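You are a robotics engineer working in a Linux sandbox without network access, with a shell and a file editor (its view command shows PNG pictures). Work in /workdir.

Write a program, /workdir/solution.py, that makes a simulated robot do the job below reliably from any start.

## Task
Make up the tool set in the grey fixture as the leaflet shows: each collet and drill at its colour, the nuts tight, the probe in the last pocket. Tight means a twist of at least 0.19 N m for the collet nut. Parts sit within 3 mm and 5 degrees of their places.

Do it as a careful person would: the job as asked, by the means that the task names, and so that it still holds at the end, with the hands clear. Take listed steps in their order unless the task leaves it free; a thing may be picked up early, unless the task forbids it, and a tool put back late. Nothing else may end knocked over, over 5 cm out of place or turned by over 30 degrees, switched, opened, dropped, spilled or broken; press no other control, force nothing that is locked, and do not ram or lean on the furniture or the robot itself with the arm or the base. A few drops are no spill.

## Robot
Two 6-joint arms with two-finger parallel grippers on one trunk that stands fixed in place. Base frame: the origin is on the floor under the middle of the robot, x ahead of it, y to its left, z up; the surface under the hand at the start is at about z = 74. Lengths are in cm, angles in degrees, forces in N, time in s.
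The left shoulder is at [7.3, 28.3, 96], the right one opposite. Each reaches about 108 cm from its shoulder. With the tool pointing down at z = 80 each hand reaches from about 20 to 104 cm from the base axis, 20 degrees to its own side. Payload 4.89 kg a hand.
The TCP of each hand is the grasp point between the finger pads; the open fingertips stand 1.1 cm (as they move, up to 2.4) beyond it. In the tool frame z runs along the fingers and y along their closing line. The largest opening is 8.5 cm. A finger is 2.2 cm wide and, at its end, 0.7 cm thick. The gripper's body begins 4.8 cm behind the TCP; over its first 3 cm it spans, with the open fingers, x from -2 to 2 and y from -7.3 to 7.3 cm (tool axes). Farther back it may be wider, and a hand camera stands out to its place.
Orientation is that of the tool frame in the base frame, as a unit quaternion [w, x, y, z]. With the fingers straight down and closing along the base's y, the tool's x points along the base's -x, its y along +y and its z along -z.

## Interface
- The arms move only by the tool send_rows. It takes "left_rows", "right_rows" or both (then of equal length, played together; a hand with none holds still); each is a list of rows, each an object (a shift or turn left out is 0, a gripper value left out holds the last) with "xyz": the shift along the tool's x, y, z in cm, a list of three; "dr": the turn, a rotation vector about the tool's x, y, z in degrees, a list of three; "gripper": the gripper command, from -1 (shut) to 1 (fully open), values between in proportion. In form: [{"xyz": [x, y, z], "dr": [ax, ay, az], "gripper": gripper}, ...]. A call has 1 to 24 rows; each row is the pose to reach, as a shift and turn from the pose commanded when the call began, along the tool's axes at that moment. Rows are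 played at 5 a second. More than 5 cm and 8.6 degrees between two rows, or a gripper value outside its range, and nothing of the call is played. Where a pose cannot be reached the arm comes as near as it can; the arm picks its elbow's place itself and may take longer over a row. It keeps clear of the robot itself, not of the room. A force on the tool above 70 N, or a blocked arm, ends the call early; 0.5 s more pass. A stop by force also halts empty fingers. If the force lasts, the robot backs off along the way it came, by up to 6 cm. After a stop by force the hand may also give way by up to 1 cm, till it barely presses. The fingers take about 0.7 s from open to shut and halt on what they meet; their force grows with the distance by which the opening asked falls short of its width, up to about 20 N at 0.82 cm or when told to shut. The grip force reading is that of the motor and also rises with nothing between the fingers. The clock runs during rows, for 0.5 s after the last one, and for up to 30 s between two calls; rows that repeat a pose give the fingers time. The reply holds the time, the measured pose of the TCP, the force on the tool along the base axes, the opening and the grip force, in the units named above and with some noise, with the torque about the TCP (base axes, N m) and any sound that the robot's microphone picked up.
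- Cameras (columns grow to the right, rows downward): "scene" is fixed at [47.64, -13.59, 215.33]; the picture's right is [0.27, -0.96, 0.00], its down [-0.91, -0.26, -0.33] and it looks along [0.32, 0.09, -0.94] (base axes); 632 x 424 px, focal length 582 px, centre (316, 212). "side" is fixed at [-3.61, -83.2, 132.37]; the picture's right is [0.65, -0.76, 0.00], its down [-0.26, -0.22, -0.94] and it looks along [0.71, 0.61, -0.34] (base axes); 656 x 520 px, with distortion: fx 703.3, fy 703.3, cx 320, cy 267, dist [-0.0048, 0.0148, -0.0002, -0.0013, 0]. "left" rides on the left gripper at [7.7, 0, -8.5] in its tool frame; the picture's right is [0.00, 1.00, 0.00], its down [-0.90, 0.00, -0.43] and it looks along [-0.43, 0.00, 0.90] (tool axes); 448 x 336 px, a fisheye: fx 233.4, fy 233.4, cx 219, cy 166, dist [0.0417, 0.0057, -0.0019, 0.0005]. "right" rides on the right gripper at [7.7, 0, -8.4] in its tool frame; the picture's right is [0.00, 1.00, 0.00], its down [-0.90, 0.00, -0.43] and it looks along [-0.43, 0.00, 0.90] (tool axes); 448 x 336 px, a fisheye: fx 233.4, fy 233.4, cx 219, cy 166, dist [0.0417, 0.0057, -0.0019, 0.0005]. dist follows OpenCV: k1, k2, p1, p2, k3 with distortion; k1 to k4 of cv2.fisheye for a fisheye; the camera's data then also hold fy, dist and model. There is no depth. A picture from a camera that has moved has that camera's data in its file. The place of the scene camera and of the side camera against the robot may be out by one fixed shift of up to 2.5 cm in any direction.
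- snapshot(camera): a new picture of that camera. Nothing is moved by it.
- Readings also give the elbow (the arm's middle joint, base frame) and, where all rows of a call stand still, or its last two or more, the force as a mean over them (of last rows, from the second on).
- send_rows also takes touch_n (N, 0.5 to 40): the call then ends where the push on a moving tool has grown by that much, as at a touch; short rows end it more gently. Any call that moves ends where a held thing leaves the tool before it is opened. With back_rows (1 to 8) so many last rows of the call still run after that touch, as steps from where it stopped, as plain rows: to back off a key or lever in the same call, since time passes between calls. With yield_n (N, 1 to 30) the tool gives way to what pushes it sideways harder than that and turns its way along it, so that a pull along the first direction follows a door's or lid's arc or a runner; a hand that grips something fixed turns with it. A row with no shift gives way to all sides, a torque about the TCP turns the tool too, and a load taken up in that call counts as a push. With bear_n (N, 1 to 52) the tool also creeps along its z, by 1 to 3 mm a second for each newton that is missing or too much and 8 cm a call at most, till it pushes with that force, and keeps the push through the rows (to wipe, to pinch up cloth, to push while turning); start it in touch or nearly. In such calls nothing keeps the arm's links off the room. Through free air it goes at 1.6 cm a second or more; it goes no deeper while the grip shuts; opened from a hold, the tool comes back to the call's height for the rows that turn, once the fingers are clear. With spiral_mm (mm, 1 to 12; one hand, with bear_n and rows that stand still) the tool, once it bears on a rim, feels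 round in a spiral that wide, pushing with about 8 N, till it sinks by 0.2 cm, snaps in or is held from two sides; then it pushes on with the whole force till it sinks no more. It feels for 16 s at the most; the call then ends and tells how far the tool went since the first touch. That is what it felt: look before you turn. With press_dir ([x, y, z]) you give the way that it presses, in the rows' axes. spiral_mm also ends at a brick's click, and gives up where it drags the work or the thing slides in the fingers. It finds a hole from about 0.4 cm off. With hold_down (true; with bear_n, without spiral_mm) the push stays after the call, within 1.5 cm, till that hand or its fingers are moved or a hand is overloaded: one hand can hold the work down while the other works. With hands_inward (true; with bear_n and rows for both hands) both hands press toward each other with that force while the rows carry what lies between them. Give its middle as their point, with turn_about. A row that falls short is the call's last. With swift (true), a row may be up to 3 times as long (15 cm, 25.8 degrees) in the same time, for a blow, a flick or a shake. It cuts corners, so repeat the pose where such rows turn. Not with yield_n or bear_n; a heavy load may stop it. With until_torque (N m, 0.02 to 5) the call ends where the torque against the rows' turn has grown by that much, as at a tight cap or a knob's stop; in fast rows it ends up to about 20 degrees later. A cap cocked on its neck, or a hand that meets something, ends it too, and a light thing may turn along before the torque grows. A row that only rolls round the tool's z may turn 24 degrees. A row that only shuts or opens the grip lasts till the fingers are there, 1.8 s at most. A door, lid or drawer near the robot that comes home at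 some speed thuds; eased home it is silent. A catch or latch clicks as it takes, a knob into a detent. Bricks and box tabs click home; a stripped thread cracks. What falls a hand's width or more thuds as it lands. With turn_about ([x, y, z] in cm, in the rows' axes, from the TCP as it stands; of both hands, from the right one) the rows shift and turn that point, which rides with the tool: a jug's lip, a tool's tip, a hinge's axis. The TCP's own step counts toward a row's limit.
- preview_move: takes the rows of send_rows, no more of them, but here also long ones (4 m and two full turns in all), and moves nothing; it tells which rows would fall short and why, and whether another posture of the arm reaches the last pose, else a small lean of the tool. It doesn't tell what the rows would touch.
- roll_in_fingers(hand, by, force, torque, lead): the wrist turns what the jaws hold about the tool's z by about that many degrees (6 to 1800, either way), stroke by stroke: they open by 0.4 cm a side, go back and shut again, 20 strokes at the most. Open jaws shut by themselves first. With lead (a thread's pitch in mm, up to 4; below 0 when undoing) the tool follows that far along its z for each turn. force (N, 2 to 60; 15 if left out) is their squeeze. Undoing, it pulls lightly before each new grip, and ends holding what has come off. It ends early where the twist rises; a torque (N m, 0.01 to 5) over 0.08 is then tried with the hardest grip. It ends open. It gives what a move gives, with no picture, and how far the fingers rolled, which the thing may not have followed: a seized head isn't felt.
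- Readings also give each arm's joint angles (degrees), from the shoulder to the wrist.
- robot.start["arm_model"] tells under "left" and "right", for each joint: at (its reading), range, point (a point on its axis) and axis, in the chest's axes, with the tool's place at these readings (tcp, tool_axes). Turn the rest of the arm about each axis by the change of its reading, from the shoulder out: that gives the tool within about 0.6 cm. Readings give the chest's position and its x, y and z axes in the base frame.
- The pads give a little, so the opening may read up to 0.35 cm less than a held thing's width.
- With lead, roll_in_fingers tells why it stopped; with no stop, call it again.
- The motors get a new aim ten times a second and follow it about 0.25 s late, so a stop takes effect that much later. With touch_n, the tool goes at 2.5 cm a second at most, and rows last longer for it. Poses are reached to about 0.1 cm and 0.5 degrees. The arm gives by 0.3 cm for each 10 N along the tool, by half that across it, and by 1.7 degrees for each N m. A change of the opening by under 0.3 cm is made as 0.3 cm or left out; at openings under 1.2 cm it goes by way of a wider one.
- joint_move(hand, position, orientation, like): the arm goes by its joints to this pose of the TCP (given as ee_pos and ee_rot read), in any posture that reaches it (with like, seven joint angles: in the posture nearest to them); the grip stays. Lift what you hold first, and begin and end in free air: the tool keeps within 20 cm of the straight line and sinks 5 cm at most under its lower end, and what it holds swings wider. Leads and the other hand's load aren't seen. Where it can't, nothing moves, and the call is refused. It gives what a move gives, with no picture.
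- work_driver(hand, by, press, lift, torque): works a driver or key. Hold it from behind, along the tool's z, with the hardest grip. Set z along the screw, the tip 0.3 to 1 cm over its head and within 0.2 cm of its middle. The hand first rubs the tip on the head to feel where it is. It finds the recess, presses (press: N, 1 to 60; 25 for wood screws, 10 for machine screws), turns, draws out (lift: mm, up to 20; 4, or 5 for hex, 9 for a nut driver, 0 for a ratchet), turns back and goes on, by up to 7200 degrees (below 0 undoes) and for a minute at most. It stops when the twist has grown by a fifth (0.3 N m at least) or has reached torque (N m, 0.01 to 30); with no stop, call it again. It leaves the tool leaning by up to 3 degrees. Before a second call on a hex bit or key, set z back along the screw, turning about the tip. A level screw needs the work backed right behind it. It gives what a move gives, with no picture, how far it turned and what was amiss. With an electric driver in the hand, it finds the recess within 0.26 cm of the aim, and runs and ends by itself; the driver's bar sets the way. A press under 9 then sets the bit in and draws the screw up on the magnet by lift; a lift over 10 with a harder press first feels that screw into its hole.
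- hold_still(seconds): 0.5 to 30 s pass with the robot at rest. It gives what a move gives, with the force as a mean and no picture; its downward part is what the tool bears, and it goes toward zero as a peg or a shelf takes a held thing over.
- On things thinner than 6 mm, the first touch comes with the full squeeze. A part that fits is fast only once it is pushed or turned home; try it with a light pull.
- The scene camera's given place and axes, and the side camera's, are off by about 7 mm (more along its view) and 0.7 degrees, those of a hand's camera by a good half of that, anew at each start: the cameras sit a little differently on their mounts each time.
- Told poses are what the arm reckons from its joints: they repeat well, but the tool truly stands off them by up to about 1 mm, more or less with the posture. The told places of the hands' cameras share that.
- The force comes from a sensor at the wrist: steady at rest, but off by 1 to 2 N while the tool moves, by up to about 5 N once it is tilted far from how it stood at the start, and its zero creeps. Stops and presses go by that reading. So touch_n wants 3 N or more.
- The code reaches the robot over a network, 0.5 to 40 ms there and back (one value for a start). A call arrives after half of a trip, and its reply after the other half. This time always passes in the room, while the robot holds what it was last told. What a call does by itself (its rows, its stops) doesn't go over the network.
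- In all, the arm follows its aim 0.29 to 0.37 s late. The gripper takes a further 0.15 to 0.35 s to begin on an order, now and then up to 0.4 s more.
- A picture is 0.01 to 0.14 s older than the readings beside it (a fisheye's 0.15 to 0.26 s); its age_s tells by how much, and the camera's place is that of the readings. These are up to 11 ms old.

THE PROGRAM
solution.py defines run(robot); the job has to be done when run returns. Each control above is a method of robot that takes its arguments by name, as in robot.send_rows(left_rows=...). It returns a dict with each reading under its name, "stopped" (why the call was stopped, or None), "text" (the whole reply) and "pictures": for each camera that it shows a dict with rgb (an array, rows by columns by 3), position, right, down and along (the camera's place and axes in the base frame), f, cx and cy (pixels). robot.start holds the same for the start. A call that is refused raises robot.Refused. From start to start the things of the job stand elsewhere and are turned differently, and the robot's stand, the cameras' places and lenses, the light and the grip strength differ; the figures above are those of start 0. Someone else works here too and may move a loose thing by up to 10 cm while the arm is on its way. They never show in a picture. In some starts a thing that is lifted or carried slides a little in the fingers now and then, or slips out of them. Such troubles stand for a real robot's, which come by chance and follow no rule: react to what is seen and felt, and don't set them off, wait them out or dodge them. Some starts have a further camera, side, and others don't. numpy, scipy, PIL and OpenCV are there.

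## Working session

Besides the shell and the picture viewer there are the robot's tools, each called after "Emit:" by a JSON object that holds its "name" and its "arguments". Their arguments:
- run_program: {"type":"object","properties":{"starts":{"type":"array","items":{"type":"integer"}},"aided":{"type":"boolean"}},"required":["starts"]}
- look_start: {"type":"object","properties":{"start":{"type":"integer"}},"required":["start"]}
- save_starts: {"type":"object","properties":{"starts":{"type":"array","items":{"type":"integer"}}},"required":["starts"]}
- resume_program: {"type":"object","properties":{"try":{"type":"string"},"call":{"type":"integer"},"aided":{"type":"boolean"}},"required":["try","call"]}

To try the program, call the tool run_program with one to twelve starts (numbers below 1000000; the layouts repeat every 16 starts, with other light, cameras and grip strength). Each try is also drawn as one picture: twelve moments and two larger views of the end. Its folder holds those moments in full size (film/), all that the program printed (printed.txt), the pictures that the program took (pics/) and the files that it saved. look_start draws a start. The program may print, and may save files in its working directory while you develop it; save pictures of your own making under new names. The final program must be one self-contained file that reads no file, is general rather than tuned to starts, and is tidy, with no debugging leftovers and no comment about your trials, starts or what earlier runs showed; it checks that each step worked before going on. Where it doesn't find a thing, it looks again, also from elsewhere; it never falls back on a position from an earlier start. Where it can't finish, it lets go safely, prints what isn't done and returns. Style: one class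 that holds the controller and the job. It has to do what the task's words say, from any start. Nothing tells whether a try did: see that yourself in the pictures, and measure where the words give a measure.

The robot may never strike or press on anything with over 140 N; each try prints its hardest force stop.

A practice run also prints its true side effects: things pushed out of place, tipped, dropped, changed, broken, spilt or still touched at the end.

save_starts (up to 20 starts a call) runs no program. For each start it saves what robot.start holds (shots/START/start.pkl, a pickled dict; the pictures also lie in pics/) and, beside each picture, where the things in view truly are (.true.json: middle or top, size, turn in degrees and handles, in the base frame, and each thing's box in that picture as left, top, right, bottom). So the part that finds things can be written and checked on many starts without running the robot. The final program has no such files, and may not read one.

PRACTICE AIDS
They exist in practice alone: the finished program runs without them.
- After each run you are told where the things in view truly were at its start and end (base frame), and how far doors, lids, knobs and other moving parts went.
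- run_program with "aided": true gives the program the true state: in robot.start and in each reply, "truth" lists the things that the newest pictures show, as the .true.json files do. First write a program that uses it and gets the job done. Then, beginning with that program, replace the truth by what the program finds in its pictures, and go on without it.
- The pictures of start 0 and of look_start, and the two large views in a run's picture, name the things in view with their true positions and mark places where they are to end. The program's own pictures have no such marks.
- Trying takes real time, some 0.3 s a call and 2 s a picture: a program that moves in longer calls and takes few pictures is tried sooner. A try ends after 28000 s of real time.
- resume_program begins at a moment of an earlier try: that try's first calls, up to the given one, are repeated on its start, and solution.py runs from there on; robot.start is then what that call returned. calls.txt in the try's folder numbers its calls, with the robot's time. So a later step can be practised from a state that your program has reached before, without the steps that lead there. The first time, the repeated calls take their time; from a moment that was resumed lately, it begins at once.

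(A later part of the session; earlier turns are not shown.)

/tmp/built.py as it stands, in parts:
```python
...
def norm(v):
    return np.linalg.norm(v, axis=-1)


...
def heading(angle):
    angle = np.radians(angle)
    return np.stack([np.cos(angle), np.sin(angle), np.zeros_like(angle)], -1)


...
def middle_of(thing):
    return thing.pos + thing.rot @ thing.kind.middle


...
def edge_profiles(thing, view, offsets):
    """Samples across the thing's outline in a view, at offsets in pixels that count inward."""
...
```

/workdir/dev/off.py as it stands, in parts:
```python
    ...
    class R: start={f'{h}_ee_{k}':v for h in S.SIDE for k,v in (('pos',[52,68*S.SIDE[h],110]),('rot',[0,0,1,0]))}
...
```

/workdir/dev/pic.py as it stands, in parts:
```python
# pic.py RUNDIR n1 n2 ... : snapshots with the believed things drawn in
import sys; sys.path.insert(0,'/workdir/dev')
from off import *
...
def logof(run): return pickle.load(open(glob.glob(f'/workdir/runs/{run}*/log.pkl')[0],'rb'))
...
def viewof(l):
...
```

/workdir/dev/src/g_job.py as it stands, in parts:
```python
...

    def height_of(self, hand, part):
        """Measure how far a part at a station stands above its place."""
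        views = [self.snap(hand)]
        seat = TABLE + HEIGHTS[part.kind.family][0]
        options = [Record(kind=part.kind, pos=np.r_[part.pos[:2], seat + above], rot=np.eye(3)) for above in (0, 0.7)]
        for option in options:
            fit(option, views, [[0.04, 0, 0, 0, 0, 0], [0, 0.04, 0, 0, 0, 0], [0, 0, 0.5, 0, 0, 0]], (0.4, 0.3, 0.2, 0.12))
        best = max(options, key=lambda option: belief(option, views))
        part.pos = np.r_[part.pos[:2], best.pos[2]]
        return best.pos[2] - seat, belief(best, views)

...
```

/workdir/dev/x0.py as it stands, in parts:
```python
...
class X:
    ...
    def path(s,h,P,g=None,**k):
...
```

View /workdir/v/a.png

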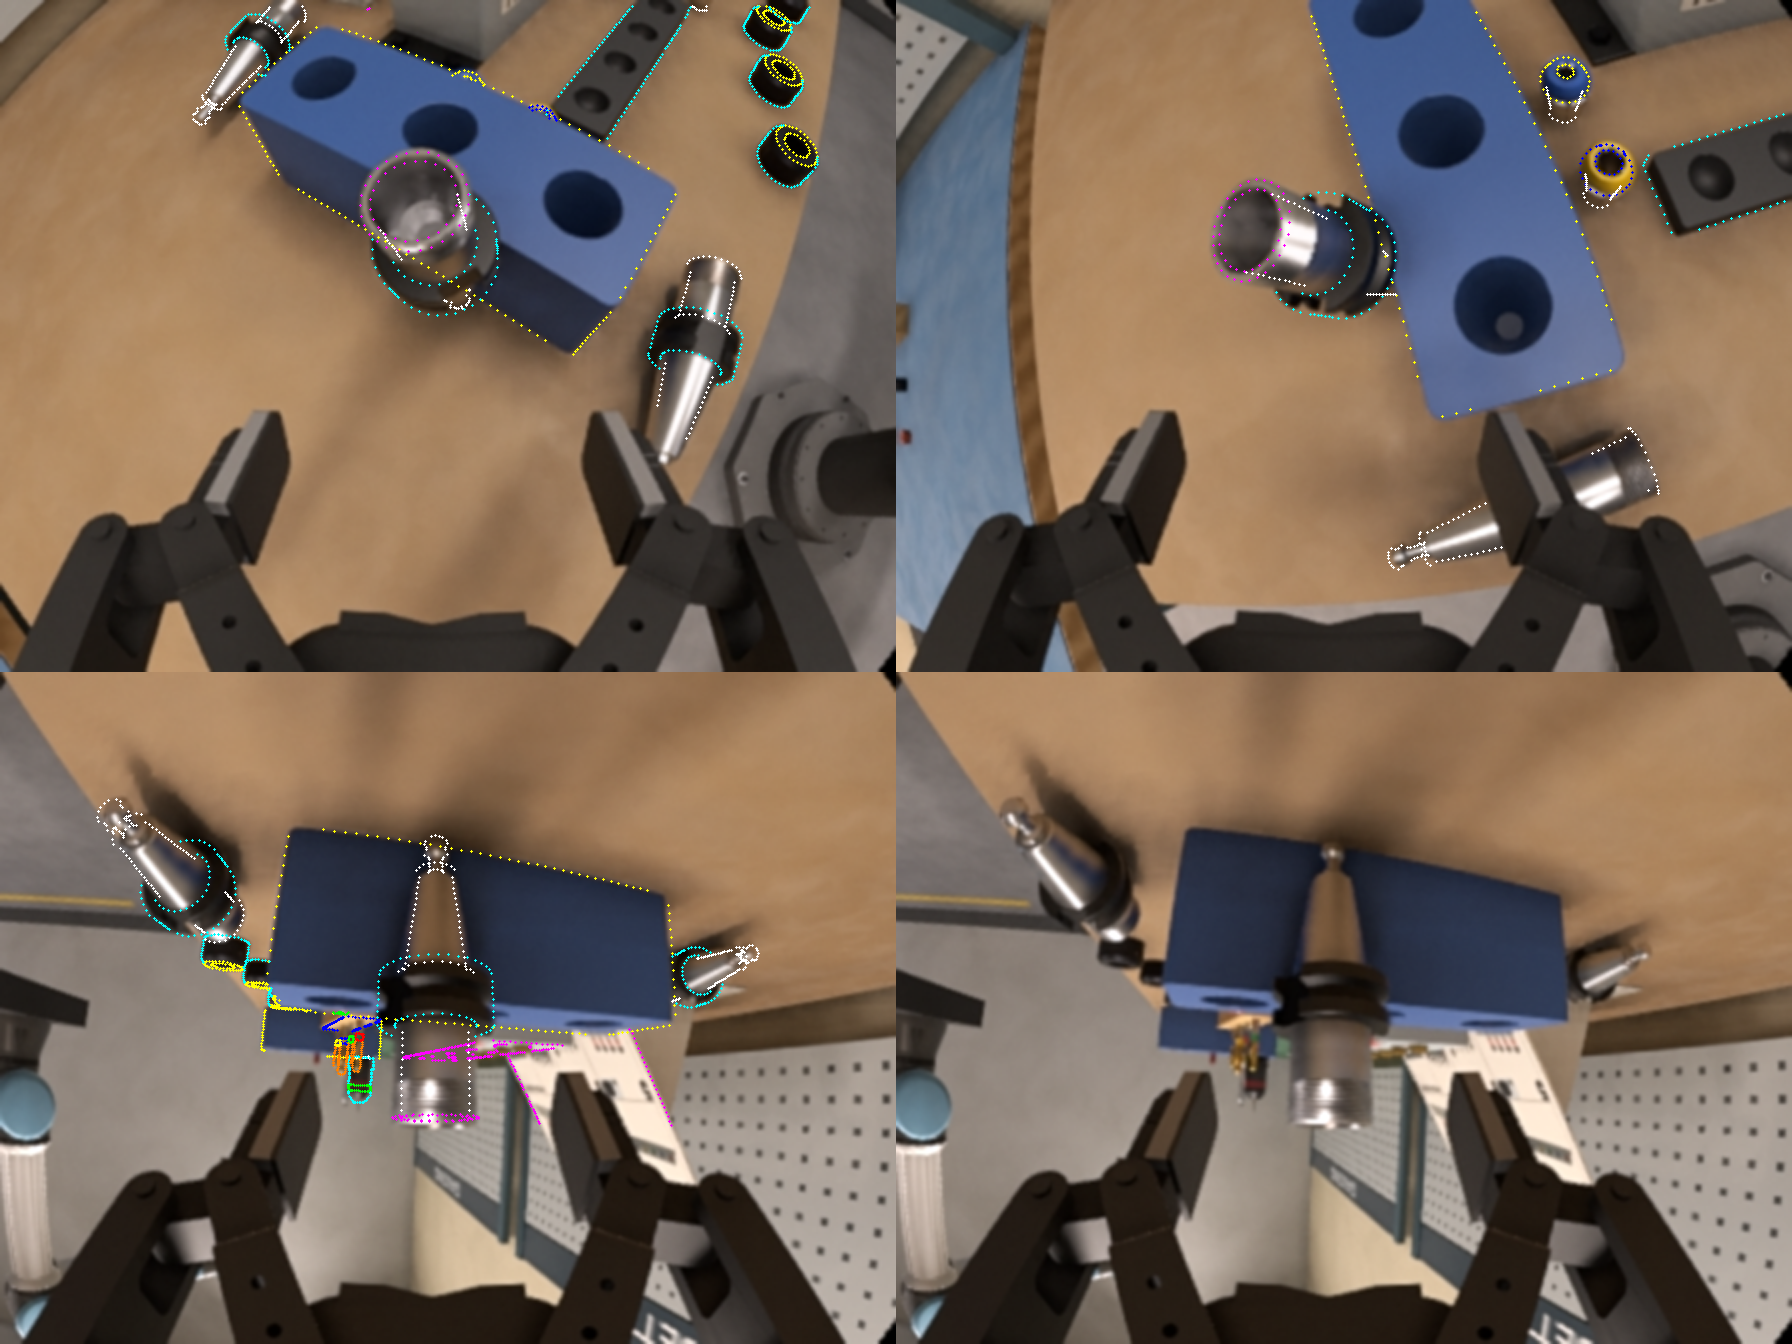

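```bash
cd /workdir; export OMP_NUM_THREADS=1; cat > /tmp/t.py <<'E'
import sys; sys.path.insert(0,'/workdir/dev')
from pic import *
for run in ('016_start5','017_start5','017_start6','017_start8'):
    for l in logof(run):
        if 'pic' in l and l['by'][-2] in('pick','height_of'):
            v=viewof(l); w,x,y,z=l['read'][v.hand+'_ee_rot']; R=Rotation.from_quat([x,y,z,w]).as_matrix(); c=l['read'][v.hand+'_ee_pos']+6*R[:,2]
            t=min([t for t in v.things if t.kind.boxes is None],key=lambda t:norm(middle_of(t)-c))
            o=[]
            for d in (0,0.4,1,2,5):
              r=[]
              for a in (0,90,180,270):
                u=Record(kind=t.kind,pos=t.pos+d*heading(a*1.),rot=t.rot)
                _,_,m,val=edge_profiles(u,v,np.array([2.5,4.0])); p=val[m==t.kind.paint]; r.append((p>0.4).mean() if len(p) else 1)
              o.append(np.array(r[:1] if d==0 else r))
            print(run,l['n'],l['by'][-2],*o)
E
python3 /tmp/t.py
```

```text
016_start5 56 pick [0.97] [0.77 0.71 0.77 0.7 ] [0.54 0.54 0.45 0.53] [0.48 0.24 0.31 0.41] [0.27 0.   0.33 0.  ]
016_start5 67 height_of [0.86] [0.75 0.72 0.74 0.67] [0.69 0.62 0.6  0.62] [0.6  0.54 0.53 0.59] [0.42 0.05 0.36 0.29]
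016_start5 77 height_of [0.83] [0.71 0.92 0.62 0.75] [0.62 0.88 0.47 0.64] [0.39 0.54 0.41 0.43] [0.   0.72 0.29 0.36]
016_start5 78 height_of [0.99] [0.8  1.   0.66 0.97] [0.66 0.73 0.47 0.8 ] [0.49 0.53 0.47 0.57] [0.   0.82 0.22 0.41]
016_start5 89 pick [0.81] [0.59 0.71 0.59 0.71] [0.4  0.48 0.38 0.47] [0.15 0.35 0.11 0.37] [0.   0.26 0.   0.4 ]
016_start5 102 height_of [0.93] [0.73 0.9  0.82 0.77] [0.64 0.77 0.79 0.65] [0.56 0.82 0.79 0.55] [0.07 0.94 0.67 0.35]
016_start5 156 height_of [0.83] [0.74 0.68 0.71 0.8 ] [0.66 0.42 0.41 0.63] [0.31 0.48 0.46 0.46] [0.06 0.61 0.2  0.26]
016_start5 157 height_of [0.96] [0.91 0.87 0.79 0.93] [0.69 0.47 0.41 0.53] [0.4  0.47 0.41 0.41] [0.07 0.62 0.16 0.28]
016_start5 167 pick [0.98] [0.85 0.74 0.8  0.75] [0.72 0.56 0.54 0.49] [0.55 0.33 0.35 0.31] [0.09 0.   0.11 0.  ]
016_start5 178 height_of [0.86] [0.76 0.69 0.7  0.73] [0.65 0.59 0.67 0.62] [0.58 0.81 0.74 0.54] [0.17 0.83 0.33 0.23]
016_start5 213 height_of [0.72] [0.6  0.54 0.72 0.68] [0.57 0.36 0.49 0.64] [0.37 0.31 0.36 0.42] [0.19 0.44 0.59 0.1 ]
016_start5 214 height_of [0.92] [0.88 0.68 0.8  0.89] [0.78 0.41 0.47 0.57] [0.5  0.32 0.39 0.41] [0.07 0.42 0.53 0.14]
016_start5 223 pick [0.97] [0.97 0.92 0.84 0.98] [0.93 0.74 0.76 0.82] [0.89 0.49 0.63 0.73] [0.49 0.06 0.15 1.  ]
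016_start5 243 pick [0.8] [0.78 0.63 0.83 0.49] [0.74 0.39 0.8  0.44] [0.73 0.33 0.63 0.42] [0.6  0.   0.37 0.  ]
016_start5 254 height_of [0.67] [0.74 0.55 0.56 0.65] [0.59 0.33 0.35 0.41] [0.33 0.11 0.25 0.16] [0.   0.19 0.04 0.15]
016_start5 266 height_of [0.74] [0.62 0.74 0.57 0.62] [0.47 0.59 0.43 0.41] [0.42 0.48 0.49 0.58] [0.07 0.47 0.06 0.39]
016_start5 267 height_of [0.95] [0.84 0.92 0.61 0.8 ] [0.63 0.53 0.41 0.47] [0.53 0.42 0.43 0.58] [0.12 0.45 0.06 0.58]
017_start5 56 pick [0.97] [0.77 0.74 0.77 0.7 ] [0.54 0.55 0.44 0.53] [0.49 0.24 0.29 0.41] [0.29 0.   0.33 0.  ]
017_start5 67 height_of [0.9] [0.75 0.73 0.71 0.74] [0.66 0.64 0.64 0.6 ] [0.58 0.55 0.62 0.62] [0.17 0.26 0.24 0.58]
017_start5 77 height_of [0.84] [0.73 0.93 0.58 0.75] [0.64 0.92 0.46 0.64] [0.42 0.57 0.4  0.38] [0.   0.72 0.3  0.43]
017_start5 78 height_of [0.98] [0.84 0.96 0.58 0.95] [0.67 0.76 0.47 0.76] [0.49 0.53 0.46 0.51] [0.   0.82 0.21 0.44]
017_start5 89 pick [0.8] [0.57 0.72 0.6  0.72] [0.39 0.49 0.39 0.49] [0.17 0.33 0.11 0.37] [0.   0.18 0.   0.44]
017_start5 102 height_of [0.9] [0.75 0.89 0.81 0.83] [0.65 0.73 0.79 0.68] [0.57 0.84 0.77 0.56] [0.08 0.95 0.67 0.34]
017_start5 114 height_of [0.99] [0.94 0.81 0.94 0.81] [0.68 0.54 0.55 0.61] [0.62 0.31 0.4  0.43] [0.24 0.48 0.41 0.13]
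017_start5 124 height_of [0.88] [0.73 0.98 0.6  0.78] [0.66 0.89 0.45 0.66] [0.45 0.75 0.4  0.46] [0.   0.53 0.1  0.41]
017_start5 125 height_of [0.99] [0.83 0.99 0.63 0.94] [0.67 0.82 0.46 0.79] [0.52 0.75 0.45 0.59] [0.   0.55 0.   0.42]
017_start5 135 pick [0.98] [0.83 0.74 0.81 0.74] [0.71 0.56 0.54 0.5 ] [0.55 0.33 0.35 0.33] [0.07 0.   0.16 0.  ]
017_start5 146 height_of [0.85] [0.75 0.69 0.7  0.72] [0.64 0.58 0.63 0.62] [0.56 0.67 0.72 0.54] [0.15 0.8  0.34 0.23]
017_start5 157 height_of [0.97] [0.86 0.82 0.78 0.77] [0.57 0.64 0.49 0.53] [0.59 0.47 0.43 0.65] [0.12 0.36 0.33 0.41]
017_start5 167 height_of [0.84] [0.82 0.62 0.76 0.75] [0.76 0.47 0.67 0.64] [0.62 0.52 0.49 0.47] [0.14 0.42 0.59 0.12]
017_start5 177 height_of [0.67] [0.58 0.54 0.71 0.65] [0.52 0.39 0.76 0.58] [0.47 0.41 0.44 0.39] [0.18 0.42 0.48 0.12]
017_start5 186 pick [0.25] [0.25 0.19 0.24 0.42] [0.28 0.36 0.34 0.45] [0.19 0.46 0.39 0.44] [0.1  0.64 0.34 1.  ]
017_start6 55 pick [0.84] [0.58 0.85 0.64 0.6 ] [0.47 0.56 0.44 0.43] [0.14 0.36 0.1  0.35] [0.   0.36 0.   0.29]
017_start6 68 height_of [0.85] [0.74 0.72 0.75 0.78] [0.67 0.66 0.66 0.63] [0.59 0.56 0.55 0.47] [0.26 0.25 0.24 0.62]
017_start6 78 height_of [0.84] [0.73 0.93 0.71 0.8 ] [0.64 0.93 0.61 0.7 ] [0.44 0.58 0.4  0.53] [0.   0.62 0.   0.45]
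017_start6 79 height_of [0.97] [0.81 0.95 0.69 0.97] [0.64 0.77 0.58 0.86] [0.5  0.52 0.45 0.68] [0.   0.77 0.   0.47]
017_start6 89 pick [0.95] [0.99 0.75 0.71 0.93] [0.74 0.52 0.61 0.96] [0.48 0.29 0.57 0.93] [0.   0.04 0.21 0.95]
017_start8 55 pick [0.99] [0.92 1.   0.9  0.99] [0.81 0.93 0.79 0.99] [0.72 0.79 0.79 0.97] [0.46 0.9  0.43 0.84]
```

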